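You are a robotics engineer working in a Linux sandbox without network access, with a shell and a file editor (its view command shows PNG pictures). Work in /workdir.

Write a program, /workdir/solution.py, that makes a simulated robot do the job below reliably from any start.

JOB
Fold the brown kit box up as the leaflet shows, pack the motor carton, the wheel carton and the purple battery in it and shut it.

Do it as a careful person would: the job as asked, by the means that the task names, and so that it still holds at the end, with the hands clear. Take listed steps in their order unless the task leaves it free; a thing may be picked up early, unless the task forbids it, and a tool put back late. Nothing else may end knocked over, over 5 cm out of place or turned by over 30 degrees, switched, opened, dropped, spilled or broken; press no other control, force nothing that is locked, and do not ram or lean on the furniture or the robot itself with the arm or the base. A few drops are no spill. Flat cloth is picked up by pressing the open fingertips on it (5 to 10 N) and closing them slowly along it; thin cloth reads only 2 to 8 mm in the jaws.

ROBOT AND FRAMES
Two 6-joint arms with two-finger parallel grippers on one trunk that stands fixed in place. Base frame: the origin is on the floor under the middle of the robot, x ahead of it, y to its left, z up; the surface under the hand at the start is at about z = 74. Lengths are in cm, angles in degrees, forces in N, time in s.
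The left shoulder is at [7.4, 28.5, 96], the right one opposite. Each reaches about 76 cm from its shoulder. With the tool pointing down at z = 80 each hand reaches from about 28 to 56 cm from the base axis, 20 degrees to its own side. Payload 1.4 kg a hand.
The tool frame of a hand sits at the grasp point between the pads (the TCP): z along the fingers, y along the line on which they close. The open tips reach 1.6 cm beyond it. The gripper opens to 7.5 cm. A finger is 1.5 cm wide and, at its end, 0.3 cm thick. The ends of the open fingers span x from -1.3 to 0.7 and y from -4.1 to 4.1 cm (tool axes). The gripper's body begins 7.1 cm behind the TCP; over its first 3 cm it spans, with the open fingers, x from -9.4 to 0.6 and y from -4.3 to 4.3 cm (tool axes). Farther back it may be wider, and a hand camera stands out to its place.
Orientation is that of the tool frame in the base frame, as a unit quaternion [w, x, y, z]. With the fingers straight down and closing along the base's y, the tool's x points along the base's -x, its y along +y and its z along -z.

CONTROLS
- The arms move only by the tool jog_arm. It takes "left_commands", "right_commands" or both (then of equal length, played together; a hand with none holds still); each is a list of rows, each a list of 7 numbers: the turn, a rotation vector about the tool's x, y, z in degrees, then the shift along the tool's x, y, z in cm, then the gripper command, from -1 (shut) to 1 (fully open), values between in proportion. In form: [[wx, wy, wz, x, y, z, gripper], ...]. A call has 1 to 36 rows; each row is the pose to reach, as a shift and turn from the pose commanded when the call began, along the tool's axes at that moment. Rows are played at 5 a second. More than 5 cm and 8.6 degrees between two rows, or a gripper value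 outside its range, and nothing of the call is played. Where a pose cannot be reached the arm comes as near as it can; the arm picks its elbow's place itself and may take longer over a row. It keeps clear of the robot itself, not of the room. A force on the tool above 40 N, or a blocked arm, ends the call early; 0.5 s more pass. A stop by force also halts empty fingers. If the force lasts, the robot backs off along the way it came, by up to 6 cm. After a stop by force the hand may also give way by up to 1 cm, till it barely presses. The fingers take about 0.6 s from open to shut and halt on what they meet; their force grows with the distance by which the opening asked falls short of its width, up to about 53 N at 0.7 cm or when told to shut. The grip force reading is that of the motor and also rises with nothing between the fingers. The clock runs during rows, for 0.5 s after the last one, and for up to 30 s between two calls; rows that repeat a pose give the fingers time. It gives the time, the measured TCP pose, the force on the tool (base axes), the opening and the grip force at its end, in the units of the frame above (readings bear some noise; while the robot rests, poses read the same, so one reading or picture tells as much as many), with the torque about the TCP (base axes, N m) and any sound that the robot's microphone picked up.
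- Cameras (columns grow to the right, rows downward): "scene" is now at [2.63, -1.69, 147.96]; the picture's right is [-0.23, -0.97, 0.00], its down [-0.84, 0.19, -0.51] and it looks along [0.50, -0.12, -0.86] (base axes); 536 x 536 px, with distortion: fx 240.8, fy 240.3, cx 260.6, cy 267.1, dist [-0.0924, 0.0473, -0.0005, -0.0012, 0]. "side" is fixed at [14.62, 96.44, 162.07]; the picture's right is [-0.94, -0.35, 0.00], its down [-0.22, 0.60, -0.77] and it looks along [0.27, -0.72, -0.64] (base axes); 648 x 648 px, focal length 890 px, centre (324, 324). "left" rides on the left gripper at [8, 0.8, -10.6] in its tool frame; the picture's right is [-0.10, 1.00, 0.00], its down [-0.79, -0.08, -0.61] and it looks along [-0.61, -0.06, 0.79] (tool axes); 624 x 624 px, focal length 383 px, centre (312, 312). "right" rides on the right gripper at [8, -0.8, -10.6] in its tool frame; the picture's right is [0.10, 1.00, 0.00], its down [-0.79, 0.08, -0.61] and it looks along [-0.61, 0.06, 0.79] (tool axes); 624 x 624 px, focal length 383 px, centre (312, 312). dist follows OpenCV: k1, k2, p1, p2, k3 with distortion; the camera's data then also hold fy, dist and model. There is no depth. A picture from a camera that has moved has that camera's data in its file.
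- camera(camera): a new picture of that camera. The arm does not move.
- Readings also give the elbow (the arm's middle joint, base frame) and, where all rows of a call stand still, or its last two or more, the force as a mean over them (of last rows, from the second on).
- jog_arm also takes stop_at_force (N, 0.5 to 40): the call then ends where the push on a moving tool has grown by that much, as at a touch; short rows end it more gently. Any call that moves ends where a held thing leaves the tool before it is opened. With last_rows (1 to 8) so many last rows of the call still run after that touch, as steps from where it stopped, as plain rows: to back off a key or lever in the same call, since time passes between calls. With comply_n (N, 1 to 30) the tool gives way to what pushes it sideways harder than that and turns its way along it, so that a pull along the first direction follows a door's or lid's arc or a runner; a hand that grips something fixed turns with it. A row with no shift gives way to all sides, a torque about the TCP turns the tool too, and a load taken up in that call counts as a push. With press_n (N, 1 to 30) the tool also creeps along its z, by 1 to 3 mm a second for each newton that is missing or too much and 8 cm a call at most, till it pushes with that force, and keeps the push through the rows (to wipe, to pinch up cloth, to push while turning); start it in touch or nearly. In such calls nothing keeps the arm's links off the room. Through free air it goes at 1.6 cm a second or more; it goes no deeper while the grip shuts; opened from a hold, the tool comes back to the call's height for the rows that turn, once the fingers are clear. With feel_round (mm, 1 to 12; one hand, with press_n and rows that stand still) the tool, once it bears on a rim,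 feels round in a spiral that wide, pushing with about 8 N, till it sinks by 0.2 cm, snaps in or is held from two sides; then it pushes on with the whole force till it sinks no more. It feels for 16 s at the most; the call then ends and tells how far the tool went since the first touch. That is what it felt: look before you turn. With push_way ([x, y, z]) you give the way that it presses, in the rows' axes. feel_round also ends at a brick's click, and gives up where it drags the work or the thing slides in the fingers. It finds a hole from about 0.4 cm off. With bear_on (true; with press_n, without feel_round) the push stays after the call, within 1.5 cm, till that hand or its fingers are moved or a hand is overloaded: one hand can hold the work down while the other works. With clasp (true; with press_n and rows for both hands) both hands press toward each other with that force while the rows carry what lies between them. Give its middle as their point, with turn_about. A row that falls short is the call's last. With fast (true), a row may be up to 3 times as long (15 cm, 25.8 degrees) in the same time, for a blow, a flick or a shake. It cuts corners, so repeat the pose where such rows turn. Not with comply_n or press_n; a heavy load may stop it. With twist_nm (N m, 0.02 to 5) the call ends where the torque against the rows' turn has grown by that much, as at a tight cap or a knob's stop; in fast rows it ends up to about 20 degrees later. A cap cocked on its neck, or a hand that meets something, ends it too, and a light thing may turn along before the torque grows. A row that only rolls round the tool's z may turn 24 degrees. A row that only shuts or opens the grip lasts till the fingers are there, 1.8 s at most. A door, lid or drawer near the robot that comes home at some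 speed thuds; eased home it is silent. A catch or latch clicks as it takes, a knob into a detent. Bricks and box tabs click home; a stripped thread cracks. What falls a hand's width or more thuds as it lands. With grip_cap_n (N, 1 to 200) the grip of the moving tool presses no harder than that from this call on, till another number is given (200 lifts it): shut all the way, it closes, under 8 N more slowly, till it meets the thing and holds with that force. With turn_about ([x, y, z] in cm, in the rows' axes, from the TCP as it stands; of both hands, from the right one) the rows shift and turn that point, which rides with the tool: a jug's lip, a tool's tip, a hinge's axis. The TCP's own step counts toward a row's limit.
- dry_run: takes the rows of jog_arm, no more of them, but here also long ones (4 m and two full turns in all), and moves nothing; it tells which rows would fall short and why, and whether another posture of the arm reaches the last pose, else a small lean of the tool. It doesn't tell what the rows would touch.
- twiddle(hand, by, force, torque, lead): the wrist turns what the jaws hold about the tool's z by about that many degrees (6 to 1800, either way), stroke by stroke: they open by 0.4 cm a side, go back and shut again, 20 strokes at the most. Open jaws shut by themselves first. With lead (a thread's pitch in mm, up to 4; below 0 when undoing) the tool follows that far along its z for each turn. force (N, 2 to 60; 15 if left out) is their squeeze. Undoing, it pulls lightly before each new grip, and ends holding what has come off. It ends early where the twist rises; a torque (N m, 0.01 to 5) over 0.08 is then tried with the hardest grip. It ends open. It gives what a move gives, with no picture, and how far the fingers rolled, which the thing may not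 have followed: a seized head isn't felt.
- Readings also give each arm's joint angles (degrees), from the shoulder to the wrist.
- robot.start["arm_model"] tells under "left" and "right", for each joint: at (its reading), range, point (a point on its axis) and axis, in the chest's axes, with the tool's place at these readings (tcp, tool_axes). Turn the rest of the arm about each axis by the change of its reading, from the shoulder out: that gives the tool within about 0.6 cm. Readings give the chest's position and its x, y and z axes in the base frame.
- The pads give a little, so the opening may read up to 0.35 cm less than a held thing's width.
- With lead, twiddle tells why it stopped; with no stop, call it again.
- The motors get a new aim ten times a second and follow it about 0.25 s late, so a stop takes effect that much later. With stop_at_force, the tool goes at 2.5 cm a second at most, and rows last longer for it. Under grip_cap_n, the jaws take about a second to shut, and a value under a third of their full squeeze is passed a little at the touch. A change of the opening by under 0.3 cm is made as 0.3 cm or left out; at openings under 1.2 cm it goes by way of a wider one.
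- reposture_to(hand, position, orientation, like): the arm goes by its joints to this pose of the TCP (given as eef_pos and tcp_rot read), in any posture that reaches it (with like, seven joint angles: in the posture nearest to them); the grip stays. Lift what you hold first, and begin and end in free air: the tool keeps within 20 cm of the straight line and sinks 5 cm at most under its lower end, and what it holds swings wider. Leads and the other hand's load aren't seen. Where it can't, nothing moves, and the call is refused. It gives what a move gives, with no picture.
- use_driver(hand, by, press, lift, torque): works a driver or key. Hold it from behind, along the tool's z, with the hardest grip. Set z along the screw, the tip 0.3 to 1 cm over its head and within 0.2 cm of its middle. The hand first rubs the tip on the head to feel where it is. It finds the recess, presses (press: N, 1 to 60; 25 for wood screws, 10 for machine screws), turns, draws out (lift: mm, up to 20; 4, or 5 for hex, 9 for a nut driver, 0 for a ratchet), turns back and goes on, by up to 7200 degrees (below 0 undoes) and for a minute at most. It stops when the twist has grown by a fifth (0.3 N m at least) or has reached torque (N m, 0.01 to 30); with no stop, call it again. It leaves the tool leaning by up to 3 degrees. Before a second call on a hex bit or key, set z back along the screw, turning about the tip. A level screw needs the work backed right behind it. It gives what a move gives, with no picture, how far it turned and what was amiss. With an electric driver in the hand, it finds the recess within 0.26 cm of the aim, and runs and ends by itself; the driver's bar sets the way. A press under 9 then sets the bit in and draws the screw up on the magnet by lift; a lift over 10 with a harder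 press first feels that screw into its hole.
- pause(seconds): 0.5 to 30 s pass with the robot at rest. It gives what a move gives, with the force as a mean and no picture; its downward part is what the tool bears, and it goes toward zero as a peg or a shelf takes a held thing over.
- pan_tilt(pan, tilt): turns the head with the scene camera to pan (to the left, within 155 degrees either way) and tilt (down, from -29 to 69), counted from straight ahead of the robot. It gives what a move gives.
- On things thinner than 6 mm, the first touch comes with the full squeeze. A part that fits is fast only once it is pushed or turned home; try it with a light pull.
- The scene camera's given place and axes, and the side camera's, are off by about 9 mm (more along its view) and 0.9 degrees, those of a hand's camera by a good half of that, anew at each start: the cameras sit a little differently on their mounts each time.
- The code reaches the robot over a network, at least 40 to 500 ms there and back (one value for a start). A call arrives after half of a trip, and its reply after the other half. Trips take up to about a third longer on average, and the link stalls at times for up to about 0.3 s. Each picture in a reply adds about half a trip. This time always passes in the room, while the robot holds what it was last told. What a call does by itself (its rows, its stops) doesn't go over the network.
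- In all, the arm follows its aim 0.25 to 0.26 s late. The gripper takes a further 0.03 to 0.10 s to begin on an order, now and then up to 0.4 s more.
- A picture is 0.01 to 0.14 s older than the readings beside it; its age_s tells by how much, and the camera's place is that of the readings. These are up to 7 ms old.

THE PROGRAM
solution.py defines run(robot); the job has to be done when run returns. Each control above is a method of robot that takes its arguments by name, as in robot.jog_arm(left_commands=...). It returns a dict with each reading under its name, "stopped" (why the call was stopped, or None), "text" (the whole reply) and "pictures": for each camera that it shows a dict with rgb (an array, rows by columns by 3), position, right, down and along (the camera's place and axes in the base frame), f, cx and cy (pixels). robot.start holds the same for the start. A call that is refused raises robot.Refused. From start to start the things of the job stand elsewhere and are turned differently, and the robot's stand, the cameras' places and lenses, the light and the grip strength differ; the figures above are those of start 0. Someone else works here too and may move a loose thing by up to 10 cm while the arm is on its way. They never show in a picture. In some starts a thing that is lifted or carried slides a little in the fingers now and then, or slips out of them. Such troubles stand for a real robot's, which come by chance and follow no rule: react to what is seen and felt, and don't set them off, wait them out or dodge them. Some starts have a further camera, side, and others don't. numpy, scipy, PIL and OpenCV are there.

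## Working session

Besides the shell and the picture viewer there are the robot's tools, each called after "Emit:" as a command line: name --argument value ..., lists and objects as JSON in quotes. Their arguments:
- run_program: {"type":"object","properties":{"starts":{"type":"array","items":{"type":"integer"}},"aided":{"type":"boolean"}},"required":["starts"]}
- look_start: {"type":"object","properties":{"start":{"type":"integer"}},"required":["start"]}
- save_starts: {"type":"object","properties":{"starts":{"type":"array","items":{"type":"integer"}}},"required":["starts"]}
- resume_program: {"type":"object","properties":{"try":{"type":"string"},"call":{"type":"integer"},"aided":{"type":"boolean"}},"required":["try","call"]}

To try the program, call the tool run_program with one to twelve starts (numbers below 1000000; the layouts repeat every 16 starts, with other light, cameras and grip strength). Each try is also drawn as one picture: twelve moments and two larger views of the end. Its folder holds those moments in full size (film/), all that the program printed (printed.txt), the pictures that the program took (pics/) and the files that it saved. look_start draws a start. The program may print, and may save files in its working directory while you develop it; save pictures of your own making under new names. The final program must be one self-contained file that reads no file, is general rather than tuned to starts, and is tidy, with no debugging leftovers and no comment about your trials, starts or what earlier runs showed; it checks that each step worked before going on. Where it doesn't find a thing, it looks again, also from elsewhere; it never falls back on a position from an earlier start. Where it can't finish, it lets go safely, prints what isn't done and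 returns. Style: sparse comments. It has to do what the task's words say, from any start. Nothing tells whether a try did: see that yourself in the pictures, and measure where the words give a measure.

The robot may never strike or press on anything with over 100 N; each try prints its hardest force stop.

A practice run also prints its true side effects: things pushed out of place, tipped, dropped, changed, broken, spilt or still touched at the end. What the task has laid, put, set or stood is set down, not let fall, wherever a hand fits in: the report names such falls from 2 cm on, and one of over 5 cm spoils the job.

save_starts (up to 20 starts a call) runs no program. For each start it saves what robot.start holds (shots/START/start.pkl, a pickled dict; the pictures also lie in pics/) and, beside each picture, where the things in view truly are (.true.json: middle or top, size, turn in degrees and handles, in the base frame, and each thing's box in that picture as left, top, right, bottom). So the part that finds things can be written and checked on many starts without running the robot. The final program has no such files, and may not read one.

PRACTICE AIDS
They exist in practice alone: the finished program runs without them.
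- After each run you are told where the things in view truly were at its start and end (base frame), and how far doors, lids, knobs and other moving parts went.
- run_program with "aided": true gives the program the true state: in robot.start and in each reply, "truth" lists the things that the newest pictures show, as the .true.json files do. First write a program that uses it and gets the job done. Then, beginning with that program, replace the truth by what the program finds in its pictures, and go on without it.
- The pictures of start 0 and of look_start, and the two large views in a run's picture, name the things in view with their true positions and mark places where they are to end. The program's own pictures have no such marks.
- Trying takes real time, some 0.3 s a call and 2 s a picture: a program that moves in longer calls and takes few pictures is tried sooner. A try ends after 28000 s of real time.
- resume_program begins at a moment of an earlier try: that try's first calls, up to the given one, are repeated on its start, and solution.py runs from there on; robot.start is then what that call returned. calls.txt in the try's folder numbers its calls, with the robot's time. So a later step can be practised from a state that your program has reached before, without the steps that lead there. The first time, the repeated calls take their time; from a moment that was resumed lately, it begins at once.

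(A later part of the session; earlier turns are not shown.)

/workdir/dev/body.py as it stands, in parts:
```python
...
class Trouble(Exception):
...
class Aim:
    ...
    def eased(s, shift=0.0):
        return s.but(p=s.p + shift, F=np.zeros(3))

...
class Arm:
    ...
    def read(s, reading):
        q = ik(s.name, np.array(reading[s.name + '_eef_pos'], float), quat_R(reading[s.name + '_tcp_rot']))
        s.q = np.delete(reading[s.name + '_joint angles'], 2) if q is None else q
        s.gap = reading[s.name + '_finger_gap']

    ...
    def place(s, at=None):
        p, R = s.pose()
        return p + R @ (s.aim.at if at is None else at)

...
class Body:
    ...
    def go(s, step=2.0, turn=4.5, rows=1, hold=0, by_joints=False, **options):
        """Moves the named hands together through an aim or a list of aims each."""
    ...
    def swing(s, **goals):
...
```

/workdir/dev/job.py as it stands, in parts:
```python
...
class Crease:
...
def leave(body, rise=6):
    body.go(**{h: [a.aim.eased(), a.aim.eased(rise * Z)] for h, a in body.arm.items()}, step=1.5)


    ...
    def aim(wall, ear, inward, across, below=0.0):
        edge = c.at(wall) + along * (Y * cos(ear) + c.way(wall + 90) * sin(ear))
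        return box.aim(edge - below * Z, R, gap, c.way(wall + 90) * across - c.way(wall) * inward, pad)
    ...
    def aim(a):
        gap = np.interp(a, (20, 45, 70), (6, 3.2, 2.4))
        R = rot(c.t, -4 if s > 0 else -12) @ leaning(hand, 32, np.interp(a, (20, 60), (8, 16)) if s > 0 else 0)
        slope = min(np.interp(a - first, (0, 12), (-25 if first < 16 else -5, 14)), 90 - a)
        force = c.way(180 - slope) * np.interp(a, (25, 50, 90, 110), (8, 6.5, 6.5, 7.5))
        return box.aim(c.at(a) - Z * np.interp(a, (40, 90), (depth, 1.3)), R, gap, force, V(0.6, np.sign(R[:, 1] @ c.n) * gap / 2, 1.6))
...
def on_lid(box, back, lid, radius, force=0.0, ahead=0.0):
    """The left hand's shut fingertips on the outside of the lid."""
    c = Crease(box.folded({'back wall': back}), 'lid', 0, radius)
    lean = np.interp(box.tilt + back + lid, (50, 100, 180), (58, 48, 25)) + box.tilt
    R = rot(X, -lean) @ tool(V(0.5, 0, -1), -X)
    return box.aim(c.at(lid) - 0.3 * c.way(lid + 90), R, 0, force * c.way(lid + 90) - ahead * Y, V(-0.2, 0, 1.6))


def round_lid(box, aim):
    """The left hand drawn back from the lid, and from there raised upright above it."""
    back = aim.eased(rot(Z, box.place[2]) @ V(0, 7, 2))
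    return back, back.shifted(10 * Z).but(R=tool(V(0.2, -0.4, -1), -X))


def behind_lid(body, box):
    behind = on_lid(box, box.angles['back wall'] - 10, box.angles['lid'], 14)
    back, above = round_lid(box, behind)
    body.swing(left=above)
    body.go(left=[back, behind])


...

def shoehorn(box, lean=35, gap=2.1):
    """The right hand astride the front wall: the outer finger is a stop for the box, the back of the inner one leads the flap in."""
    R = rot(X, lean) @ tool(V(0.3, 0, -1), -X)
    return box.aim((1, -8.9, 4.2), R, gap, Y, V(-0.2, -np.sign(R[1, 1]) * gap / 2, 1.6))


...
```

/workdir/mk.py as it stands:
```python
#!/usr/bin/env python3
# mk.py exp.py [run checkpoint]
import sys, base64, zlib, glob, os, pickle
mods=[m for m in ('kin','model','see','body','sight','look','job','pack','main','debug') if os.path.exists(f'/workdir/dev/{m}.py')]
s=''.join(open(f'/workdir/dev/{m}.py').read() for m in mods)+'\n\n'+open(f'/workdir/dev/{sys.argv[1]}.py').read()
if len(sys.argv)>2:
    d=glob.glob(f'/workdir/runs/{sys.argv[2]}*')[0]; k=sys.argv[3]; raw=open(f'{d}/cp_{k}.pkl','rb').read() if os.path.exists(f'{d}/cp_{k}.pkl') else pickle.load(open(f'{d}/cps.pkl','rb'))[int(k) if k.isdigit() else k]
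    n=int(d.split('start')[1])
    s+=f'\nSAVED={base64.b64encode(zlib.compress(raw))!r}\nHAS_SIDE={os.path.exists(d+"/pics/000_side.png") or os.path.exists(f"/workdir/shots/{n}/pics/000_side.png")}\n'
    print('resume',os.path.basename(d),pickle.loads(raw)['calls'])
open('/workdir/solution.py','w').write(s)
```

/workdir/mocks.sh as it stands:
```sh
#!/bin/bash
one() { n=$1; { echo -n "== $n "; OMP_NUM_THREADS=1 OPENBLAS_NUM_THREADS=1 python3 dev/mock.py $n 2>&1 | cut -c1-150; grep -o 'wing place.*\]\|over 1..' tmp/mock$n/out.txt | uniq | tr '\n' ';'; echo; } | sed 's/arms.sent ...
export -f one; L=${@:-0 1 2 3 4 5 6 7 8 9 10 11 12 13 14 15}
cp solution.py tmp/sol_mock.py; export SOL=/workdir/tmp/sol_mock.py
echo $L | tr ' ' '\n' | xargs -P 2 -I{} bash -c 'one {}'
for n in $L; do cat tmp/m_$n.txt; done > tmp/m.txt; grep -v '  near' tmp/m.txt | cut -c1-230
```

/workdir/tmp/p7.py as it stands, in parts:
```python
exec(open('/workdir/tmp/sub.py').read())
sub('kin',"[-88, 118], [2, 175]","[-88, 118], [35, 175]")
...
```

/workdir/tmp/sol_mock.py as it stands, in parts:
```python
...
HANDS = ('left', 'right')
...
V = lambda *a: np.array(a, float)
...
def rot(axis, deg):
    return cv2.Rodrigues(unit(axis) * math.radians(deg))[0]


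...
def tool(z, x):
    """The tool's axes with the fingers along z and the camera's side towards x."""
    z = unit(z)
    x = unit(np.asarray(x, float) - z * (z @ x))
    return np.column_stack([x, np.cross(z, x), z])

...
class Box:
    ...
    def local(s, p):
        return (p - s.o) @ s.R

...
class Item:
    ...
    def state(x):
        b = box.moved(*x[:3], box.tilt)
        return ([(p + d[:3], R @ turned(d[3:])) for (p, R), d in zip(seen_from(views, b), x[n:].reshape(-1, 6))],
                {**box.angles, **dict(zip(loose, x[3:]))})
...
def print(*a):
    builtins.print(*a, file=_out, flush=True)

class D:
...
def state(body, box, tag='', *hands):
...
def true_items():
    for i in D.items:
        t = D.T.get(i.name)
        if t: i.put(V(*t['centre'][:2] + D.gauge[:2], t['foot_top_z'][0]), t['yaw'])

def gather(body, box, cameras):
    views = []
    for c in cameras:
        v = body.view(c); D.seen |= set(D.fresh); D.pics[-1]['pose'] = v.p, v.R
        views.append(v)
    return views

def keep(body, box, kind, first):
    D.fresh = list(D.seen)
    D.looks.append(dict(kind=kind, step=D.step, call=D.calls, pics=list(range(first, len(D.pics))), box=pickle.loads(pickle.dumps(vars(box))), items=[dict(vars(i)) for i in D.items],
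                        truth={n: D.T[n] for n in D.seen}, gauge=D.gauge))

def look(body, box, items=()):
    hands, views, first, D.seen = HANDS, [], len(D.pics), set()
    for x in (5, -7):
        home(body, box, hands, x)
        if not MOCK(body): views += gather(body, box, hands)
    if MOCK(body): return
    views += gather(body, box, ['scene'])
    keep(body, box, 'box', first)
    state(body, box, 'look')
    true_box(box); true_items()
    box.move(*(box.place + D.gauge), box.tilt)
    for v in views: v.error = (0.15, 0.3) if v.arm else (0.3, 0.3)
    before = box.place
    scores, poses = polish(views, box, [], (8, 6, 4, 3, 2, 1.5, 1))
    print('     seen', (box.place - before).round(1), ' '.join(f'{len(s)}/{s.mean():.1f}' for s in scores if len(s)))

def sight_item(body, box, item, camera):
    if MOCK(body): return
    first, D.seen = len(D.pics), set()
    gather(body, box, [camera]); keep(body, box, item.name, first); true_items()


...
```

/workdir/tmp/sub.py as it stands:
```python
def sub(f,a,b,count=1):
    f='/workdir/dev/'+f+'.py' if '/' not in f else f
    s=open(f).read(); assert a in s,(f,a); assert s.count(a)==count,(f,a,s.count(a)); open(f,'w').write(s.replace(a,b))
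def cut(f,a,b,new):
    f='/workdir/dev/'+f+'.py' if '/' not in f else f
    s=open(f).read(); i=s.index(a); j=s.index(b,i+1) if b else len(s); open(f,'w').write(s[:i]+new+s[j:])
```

```bash
cd /workdir && df -h /workdir | tail -1; du -sh runs; du -sh runs/116_start9/* | head; ls runs/116_start9/pics | head -8; ls runs/116_start9/pics | wc -l; cat > tmp/ed.py <<'EOF'
exec(open('/workdir/tmp/sub.py').read())
cut('job','def shoehorn(',None,'''def shoehorn(box, lean):
    """The right hand astride the front wall: the outer finger is a stop for the box, the back of the inner one leads the flap in."""
    R, gap = rot(X, lean) @ tool(V(0.3, 0, -1), -X), 1.22 + lean / 40
    return box.aim((1, -8.9, 4.2), R, gap, Y, V(-0.2, -np.sign(R[1, 1]) * gap / 2, 1.6))


def shut_lid(body, box):
    """Pushes the lid over from behind, by short moves so as to notice a jam. The shoehorn is steepened once the flap has met it."""
    back, lid = box.angles['back wall'], box.angles['lid']
    height = lambda: box.local(body.arm['left'].place())[2]
    horn = shoehorn(box, 35)
    body.swing(right=horn.eased(box.R @ V(0, -3, 6)))
    body.go(right=[horn.eased(box.R @ V(0, -1, 0.5)), horn.eased()], step=1)
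    behind = on_lid(box, back - 10, lid, 14)
    body.swing(left=round_lid(box, behind)[1])
    body.go(left=[round_lid(box, behind)[0], behind])
    up = [on_lid(box, *row) for row in ((back + 8, lid + 6, 13.5, 1), (62, 24, 12, 1.5), (78, 26, 9, 2.5), (90, 28, 6.5, 3.5)) if row[0] > back]
    body.go(left=up, right=horn, step=1.2, hold=2)
    body.go(left=[on_lid(box, 90, a, 6.5, 4, 1.5) for a in (35, 44, 52, 58)], step=0.7, hold=2)
    state(body, box, 'down', *HANDS)  #DEV
    clear = height() < 10.1
    for lean, angle, force in ((35, 65, 4), (27, 72, 7), (19, 77, 10), (19, 81, 14), (13, 82, 19)) * clear:
        horn = shoehorn(box, lean)
        body.go(left=on_lid(box, 90, angle, 6.5, force, 1.5), right=horn, rows=3, hold=2)
        state(body, box, f'lean {lean} {force}', *HANDS)  #DEV
        if height() < 6.4:
            body.go(left=on_lid(box, 90, 90, 6.5, 12), right=horn.eased(-2.7 * horn.R[:, 2]), rows=6, hold=3)
            state(body, box, 'pressed', *HANDS)  #DEV
            leave(body, 10)
            box.angles.update({'back wall': 88, 'lid': 93, 'lid flap': 86})
            return
    body.go(left=[on_lid(box, *row) for row in ((90, 60, 6.5), (90, 28, 6.5), (70, 20, 9), (45, 10, 13))])
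    body.go(left=list(round_lid(box, body.arm['left'].aim)), right=horn.eased(-8 * horn.R[:, 2]))
    box.angles.update({'back wall': 50, 'lid': 38 if clear else 22})
    raise Trouble('the lid jammed')
''')
cut('job','def behind_lid(','def shoehorn(','')
sub('debug','''    state(body, box, 'look')
''','''    state(body, box, 'look')
    for i in D.items:
        t = D.T.get(i.name)
        if t and i.foot is not None and np.linalg.norm(V(*t['centre'][:2]) + D.gauge[:2] - i.foot[:2]) > 1.2: print('     MOVED', i.name, i.foot, t['centre'], t['yaw'], t['tilt'])
''')
sub('debug','''    gather(body, box, [camera]); keep(body, box, item.name, first); true_items()''','''    before = item.foot
    gather(body, box, [camera]); keep(body, box, item.name, first); true_items()
    if np.linalg.norm(before - item.foot) > 1: print('     MOVED', item.name, before, item.foot)''')
EOF
python3 tmp/ed.py; ./mk.py e54; ./mocks.sh 9 5 15 8; grep near tmp/m.txt | cut -c1-120 | grep 'lid\|flap\|wing'
```

```text
/dev/vda        252G  5.9G   76G   8% /
4.1G	runs
4.0K	runs/116_start9/calls.txt
5.9M	runs/116_start9/cps.pkl
1.8M	runs/116_start9/film
936K	runs/116_start9/film.png
75M	runs/116_start9/log.pkl
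8.0K	runs/116_start9/out.txt
32M	runs/116_start9/pics
4.0K	runs/116_start9/printed.txt
92K	runs/116_start9/solution.py
000_left.json
000_left.png
000_right.json
000_right.png
000_scene.json
000_scene.png
000_side.json
000_side.png
146
== 9 Traceback (most recent call last):
  File "/workdir/dev/mock.py", line 57, in <module>
    m=Mock(int(sys.argv[1])); runpy.run_path(os.environ.get('SOL','/workdir/solution.py'))['run'](m); pickle.dump(m.trace,open('trace.pkl','wb'))
                              ~~~~~~~~~~~~~~~~~~~~~~~~~~~~~~~~~~~~~~~~~~~~~~~~~~~~~~~~~~~~~~~~~~~^^^
  File "/workdir/tmp/sol_mock.py", line 1854, in run
    exp(body, box)
    ~~~^^^^^^^^^^^
  File "/workdir/tmp/sol_mock.py", line 1917, in exp
    proceed(body, box, D.items)
    ~~~~~~~^^^^^^^^^^^^^^^^^^^^
  File "/workdir/tmp/sol_mock.py", line 1729, in proceed
    action(body, box, *arguments)
    ~~~~~~^^^^^^^^^^^^^^^^^^^^^^^
  File "/workdir/tmp/sol_mock.py", line 1579, in shut_lid
    for lean, angle, force in ((35, 65, 4), (27, 72, 7), (19, 77, 10), (19, 81, 14), (13, 82, 19)) * clear:
                              ~~~~~~~~~~~~~~~~~~~~~~~~~~~~~~~~~~~~~~~~~~~~~~~~~~~~~~~~~~~~~~~~~~~~~^~~~~~~
TypeError: can't multiply sequence by non-int of type 'numpy.bool'
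over 150;over 154;wing place left [ 37.   6.   9.   7. 100.   0.];wing place right [ 38.   6.   9.   7. 110. 108.];
== 5 Traceback (most recent call last):
  File "/workdir/dev/mock.py", line 57, in <module>
    m=Mock(int(sys.argv[1])); runpy.run_path(os.environ.get('SOL','/workdir/solution.py'))['run'](m); pickle.dump(m.trace,open('trace.pkl','wb'))
                              ~~~~~~~~~~~~~~~~~~~~~~~~~~~~~~~~~~~~~~~~~~~~~~~~~~~~~~~~~~~~~~~~~~~^^^
  File "/workdir/tmp/sol_mock.py", line 1854, in run
    exp(body, box)
    ~~~^^^^^^^^^^^
  File "/workdir/tmp/sol_mock.py", line 1917, in exp
    proceed(body, box, D.items)
    ~~~~~~~^^^^^^^^^^^^^^^^^^^^
  File "/workdir/tmp/sol_mock.py", line 1729, in proceed
    action(body, box, *arguments)
    ~~~~~~^^^^^^^^^^^^^^^^^^^^^^^
  File "/workdir/tmp/sol_mock.py", line 1579, in shut_lid
    for lean, angle, force in ((35, 65, 4), (27, 72, 7), (19, 77, 10), (19, 81, 14), (13, 82, 19)) * clear:
                              ~~~~~~~~~~~~~~~~~~~~~~~~~~~~~~~~~~~~~~~~~~~~~~~~~~~~~~~~~~~~~~~~~~~~~^~~~~~~
TypeError: can't multiply sequence by non-int of type 'numpy.bool'
over 150;over 154;wing place left [43.  6.  9.  7. 99.  0.];wing place right [ 43.   6.   9.   7. 110. 100.];
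== 15 Traceback (most recent call last):
  File "/workdir/dev/mock.py", line 57, in <module>
    m=Mock(int(sys.argv[1])); runpy.run_path(os.environ.get('SOL','/workdir/solution.py'))['run'](m); pickle.dump(m.trace,open('trace.pkl','wb'))
                              ~~~~~~~~~~~~~~~~~~~~~~~~~~~~~~~~~~~~~~~~~~~~~~~~~~~~~~~~~~~~~~~~~~~^^^
  File "/workdir/tmp/sol_mock.py", line 1854, in run
    exp(body, box)
    ~~~^^^^^^^^^^^
  File "/workdir/tmp/sol_mock.py", line 1917, in exp
    proceed(body, box, D.items)
    ~~~~~~~^^^^^^^^^^^^^^^^^^^^
  File "/workdir/tmp/sol_mock.py", line 1729, in proceed
    action(body, box, *arguments)
    ~~~~~~^^^^^^^^^^^^^^^^^^^^^^^
  File "/workdir/tmp/sol_mock.py", line 1579, in shut_lid
    for lean, angle, force in ((35, 65, 4), (27, 72, 7), (19, 77, 10), (19, 81, 14), (13, 82, 19)) * clear:
                              ~~~~~~~~~~~~~~~~~~~~~~~~~~~~~~~~~~~~~~~~~~~~~~~~~~~~~~~~~~~~~~~~~~~~~^~~~~~~
TypeError: can't multiply sequence by non-int of type 'numpy.bool'
over 150;over 154;wing place left [ 39.   6.   9.   7. 100.   0.];wing place right [ 39.   6.   9.   7. 110. 104.];
== 8 Traceback (most recent call last):
  File "/workdir/dev/mock.py", line 57, in <module>
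    m=Mock(int(sys.argv[1])); runpy.run_path(os.environ.get('SOL','/workdir/solution.py'))['run'](m); pickle.dump(m.trace,open('trace.pkl','wb'))
                              ~~~~~~~~~~~~~~~~~~~~~~~~~~~~~~~~~~~~~~~~~~~~~~~~~~~~~~~~~~~~~~~~~~~^^^
  File "/workdir/tmp/sol_mock.py", line 1854, in run
    exp(body, box)
    ~~~^^^^^^^^^^^
  File "/workdir/tmp/sol_mock.py", line 1917, in exp
    proceed(body, box, D.items)
    ~~~~~~~^^^^^^^^^^^^^^^^^^^^
  File "/workdir/tmp/sol_mock.py", line 1729, in proceed
    action(body, box, *arguments)
    ~~~~~~^^^^^^^^^^^^^^^^^^^^^^^
  File "/workdir/tmp/sol_mock.py", line 1579, in shut_lid
    for lean, angle, force in ((35, 65, 4), (27, 72, 7), (19, 77, 10), (19, 81, 14), (13, 82, 19)) * clear:
                              ~~~~~~~~~~~~~~~~~~~~~~~~~~~~~~~~~~~~~~~~~~~~~~~~~~~~~~~~~~~~~~~~~~~~~^~~~~~~
TypeError: can't multiply sequence by non-int of type 'numpy.bool'
over 150;over 154;wing place left [35.  6.  0.  7. 98.  0.];wing place right [ 35.   6.  18.   0. 108.  87.];
```

```bash
cd /workdir && wc -l dev/*.py | tail -80 && cat mk.py && cat dev/main.py
```

```text
   154 dev/base.py
    61 dev/base0.py
   275 dev/body.py
    12 dev/calls.py
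    22 dev/coll.py
   178 dev/debug.py
    25 dev/e1.py
    25 dev/e10.py
    29 dev/e11.py
    17 dev/e12.py
     2 dev/e13.py
    34 dev/e14.py
    38 dev/e15.py
    34 dev/e16.py
    13 dev/e17.py
    40 dev/e18.py
    49 dev/e19.py
    23 dev/e2.py
    51 dev/e20.py
    52 dev/e21.py
    52 dev/e22.py
    41 dev/e23.py
    46 dev/e24.py
    48 dev/e25.py
    59 dev/e26.py
    64 dev/e27.py
    59 dev/e28.py
    51 dev/e29.py
    18 dev/e3.py
    26 dev/e30.py
    62 dev/e31.py
    19 dev/e32.py
     6 dev/e33.py
     6 dev/e34.py
    24 dev/e35.py
    10 dev/e36.py
    17 dev/e37.py
    10 dev/e38.py
    11 dev/e39.py
    34 dev/e4.py
     4 dev/e40.py
     5 dev/e41.py
    17 dev/e42.py
     3 dev/e43.py
     5 dev/e44.py
     3 dev/e45.py
     8 dev/e46.py
     9 dev/e47.py
     6 dev/e48.py
     5 dev/e49.py
    33 dev/e5.py
     5 dev/e50.py
     7 dev/e51.py
     4 dev/e52.py
    12 dev/e53.py
     3 dev/e54.py
     3 dev/e55.py
    19 dev/e56.py
     3 dev/e57.py
    24 dev/e58.py
    20 dev/e59.py
    33 dev/e6.py
    23 dev/e60.py
    26 dev/e7.py
    28 dev/e8.py
    34 dev/e9.py
    21 dev/geo.py
   583 dev/job.py
   104 dev/kin.py
    18 dev/kin_test.py
    40 dev/lib.py
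   134 dev/look.py
    91 dev/main.py
    61 dev/mock.py
    84 dev/model.py
    16 dev/mont.py
    51 dev/pack.py
   166 dev/see.py
   246 dev/sight.py
  3794 total
#!/usr/bin/env python3
# mk.py exp.py [run checkpoint]
import sys, base64, zlib, glob, os, pickle
mods=[m for m in ('kin','model','see','body','sight','look','job','pack','main','debug') if os.path.exists(f'/workdir/dev/{m}.py')]
s=''.join(open(f'/workdir/dev/{m}.py').read() for m in mods)+'\n\n'+open(f'/workdir/dev/{sys.argv[1]}.py').read()
if len(sys.argv)>2:
    d=glob.glob(f'/workdir/runs/{sys.argv[2]}*')[0]; k=sys.argv[3]; raw=open(f'{d}/cp_{k}.pkl','rb').read() if os.path.exists(f'{d}/cp_{k}.pkl') else pickle.load(open(f'{d}/cps.pkl','rb'))[int(k) if k.isdigit() else k]
    n=int(d.split('start')[1])
    s+=f'\nSAVED={base64.b64encode(zlib.compress(raw))!r}\nHAS_SIDE={os.path.exists(d+"/pics/000_side.png") or os.path.exists(f"/workdir/shots/{n}/pics/000_side.png")}\n'
    print('resume',os.path.basename(d),pickle.loads(raw)['calls'])
open('/workdir/solution.py','w').write(s)


def off(box, goal, reach, turn):
    d = box.place - goal[:3]
    return np.hypot(*d[:2]) > reach or abs((d[2] + 180) % 360 - 180) > turn


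def shut(box):
    return slope(box) > 172 and box.angles['back wall'] > 80


def tray_place(body, box):
    """Where the blank should lie for the next fold, with room for the hands; None if it lies well."""
    near, far = box.angles['left side'], box.angles['right side']
    room = (-14, -20 if min(near, far) < 72 else -22.5), (np.interp(far, (35, 50, 75), (17, 15.5, 13.2)), 34)
    return body.table.spot(box, 38.5, 12, 8 if far < 72 and near < 12 else 13.5, *room)


def tray_step(body, box):
    """The next step while the front wall is not rolled over."""
    A, goal = box.angles, tray_place(body, box)
    if goal is not None:
        return tow if A['right side'] > 72 else drag, goal
    for side, start in (('right', start_far_side), ('left', start_near_side)):
        if A[side + ' side'] < 12:
            return start,
        if A[side + ' side'] < 86 - 3 * box.tries['bend side ' + side] and A[side + ' front ear'] < 45:
            return raise_side if A[side + ' side'] < 36 else bend_side, side
    for side in HANDS:
        if A[side + ' front ear'] < 78:
            return fold_front_ear, side
    return (start_front,) if A['front wall'] < 9 else (roll_front,)


def lid_step(body, box):
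    """The next step till the lid is ready to be shut."""
    A = box.angles
    if min(A['left back ear'], A['right back ear']) < 78:
        return fold_back_ears,
    for side in HANDS:
        if A[side + ' lid wing'] < 42:
            return (raise_back,) if slope(box) < 25 or A['lid flap'] > 30 else (fold_wing, side)
    for side in HANDS:
        if A[side + ' lid wing'] < 89.5:
            return press_wing, side
    if slope(box) < 25:
        return raise_back,
    if A['lid flap'] < 58:
        return fold_flap,


def packing_step(body, box, items):
    goal = body.table.spot(box, 38, 7, 11, (-12, -14), (14, 30))
    if goal is not None:
        return move_box, goal
    for item in items:
        if not item.packed(box):
            return pack, item
    return shut_lid,


def next_step(body, box, items):
    if box.angles['inner wall'] < 85:
        return tray_step(body, box)
    if body.clicks < 2 and box.tries['lock front'] < 2:
        return lock_front,
    if not shut(box):
        return lid_step(body, box) or packing_step(body, box, items)


def work(body):
    box = survey(body)
    items = [Item(name) for name in ITEMS]
    proceed(body, box, items)


def proceed(body, box, items):
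    while step := next_step(body, box, items):
        action, *arguments = step
        name = ' '.join([action.__name__.replace('_', ' ')] + [str(a) for a in arguments if isinstance(a, (str, Item))])
        box.tries[name] += 1
        if box.tries[name] > (8 if action in (drag, tow, move_box, start_far_side) else 5):
            raise Trouble(f'could not {name}')
        if begin_step(body, box, name, arguments, items): return  #DEV
        try:
            action(body, box, *arguments)
        except Trouble as why:
            print(f'{name}: {why}')
            body.recover()
            box.move(*box.place)
        look(body, box, items)
```

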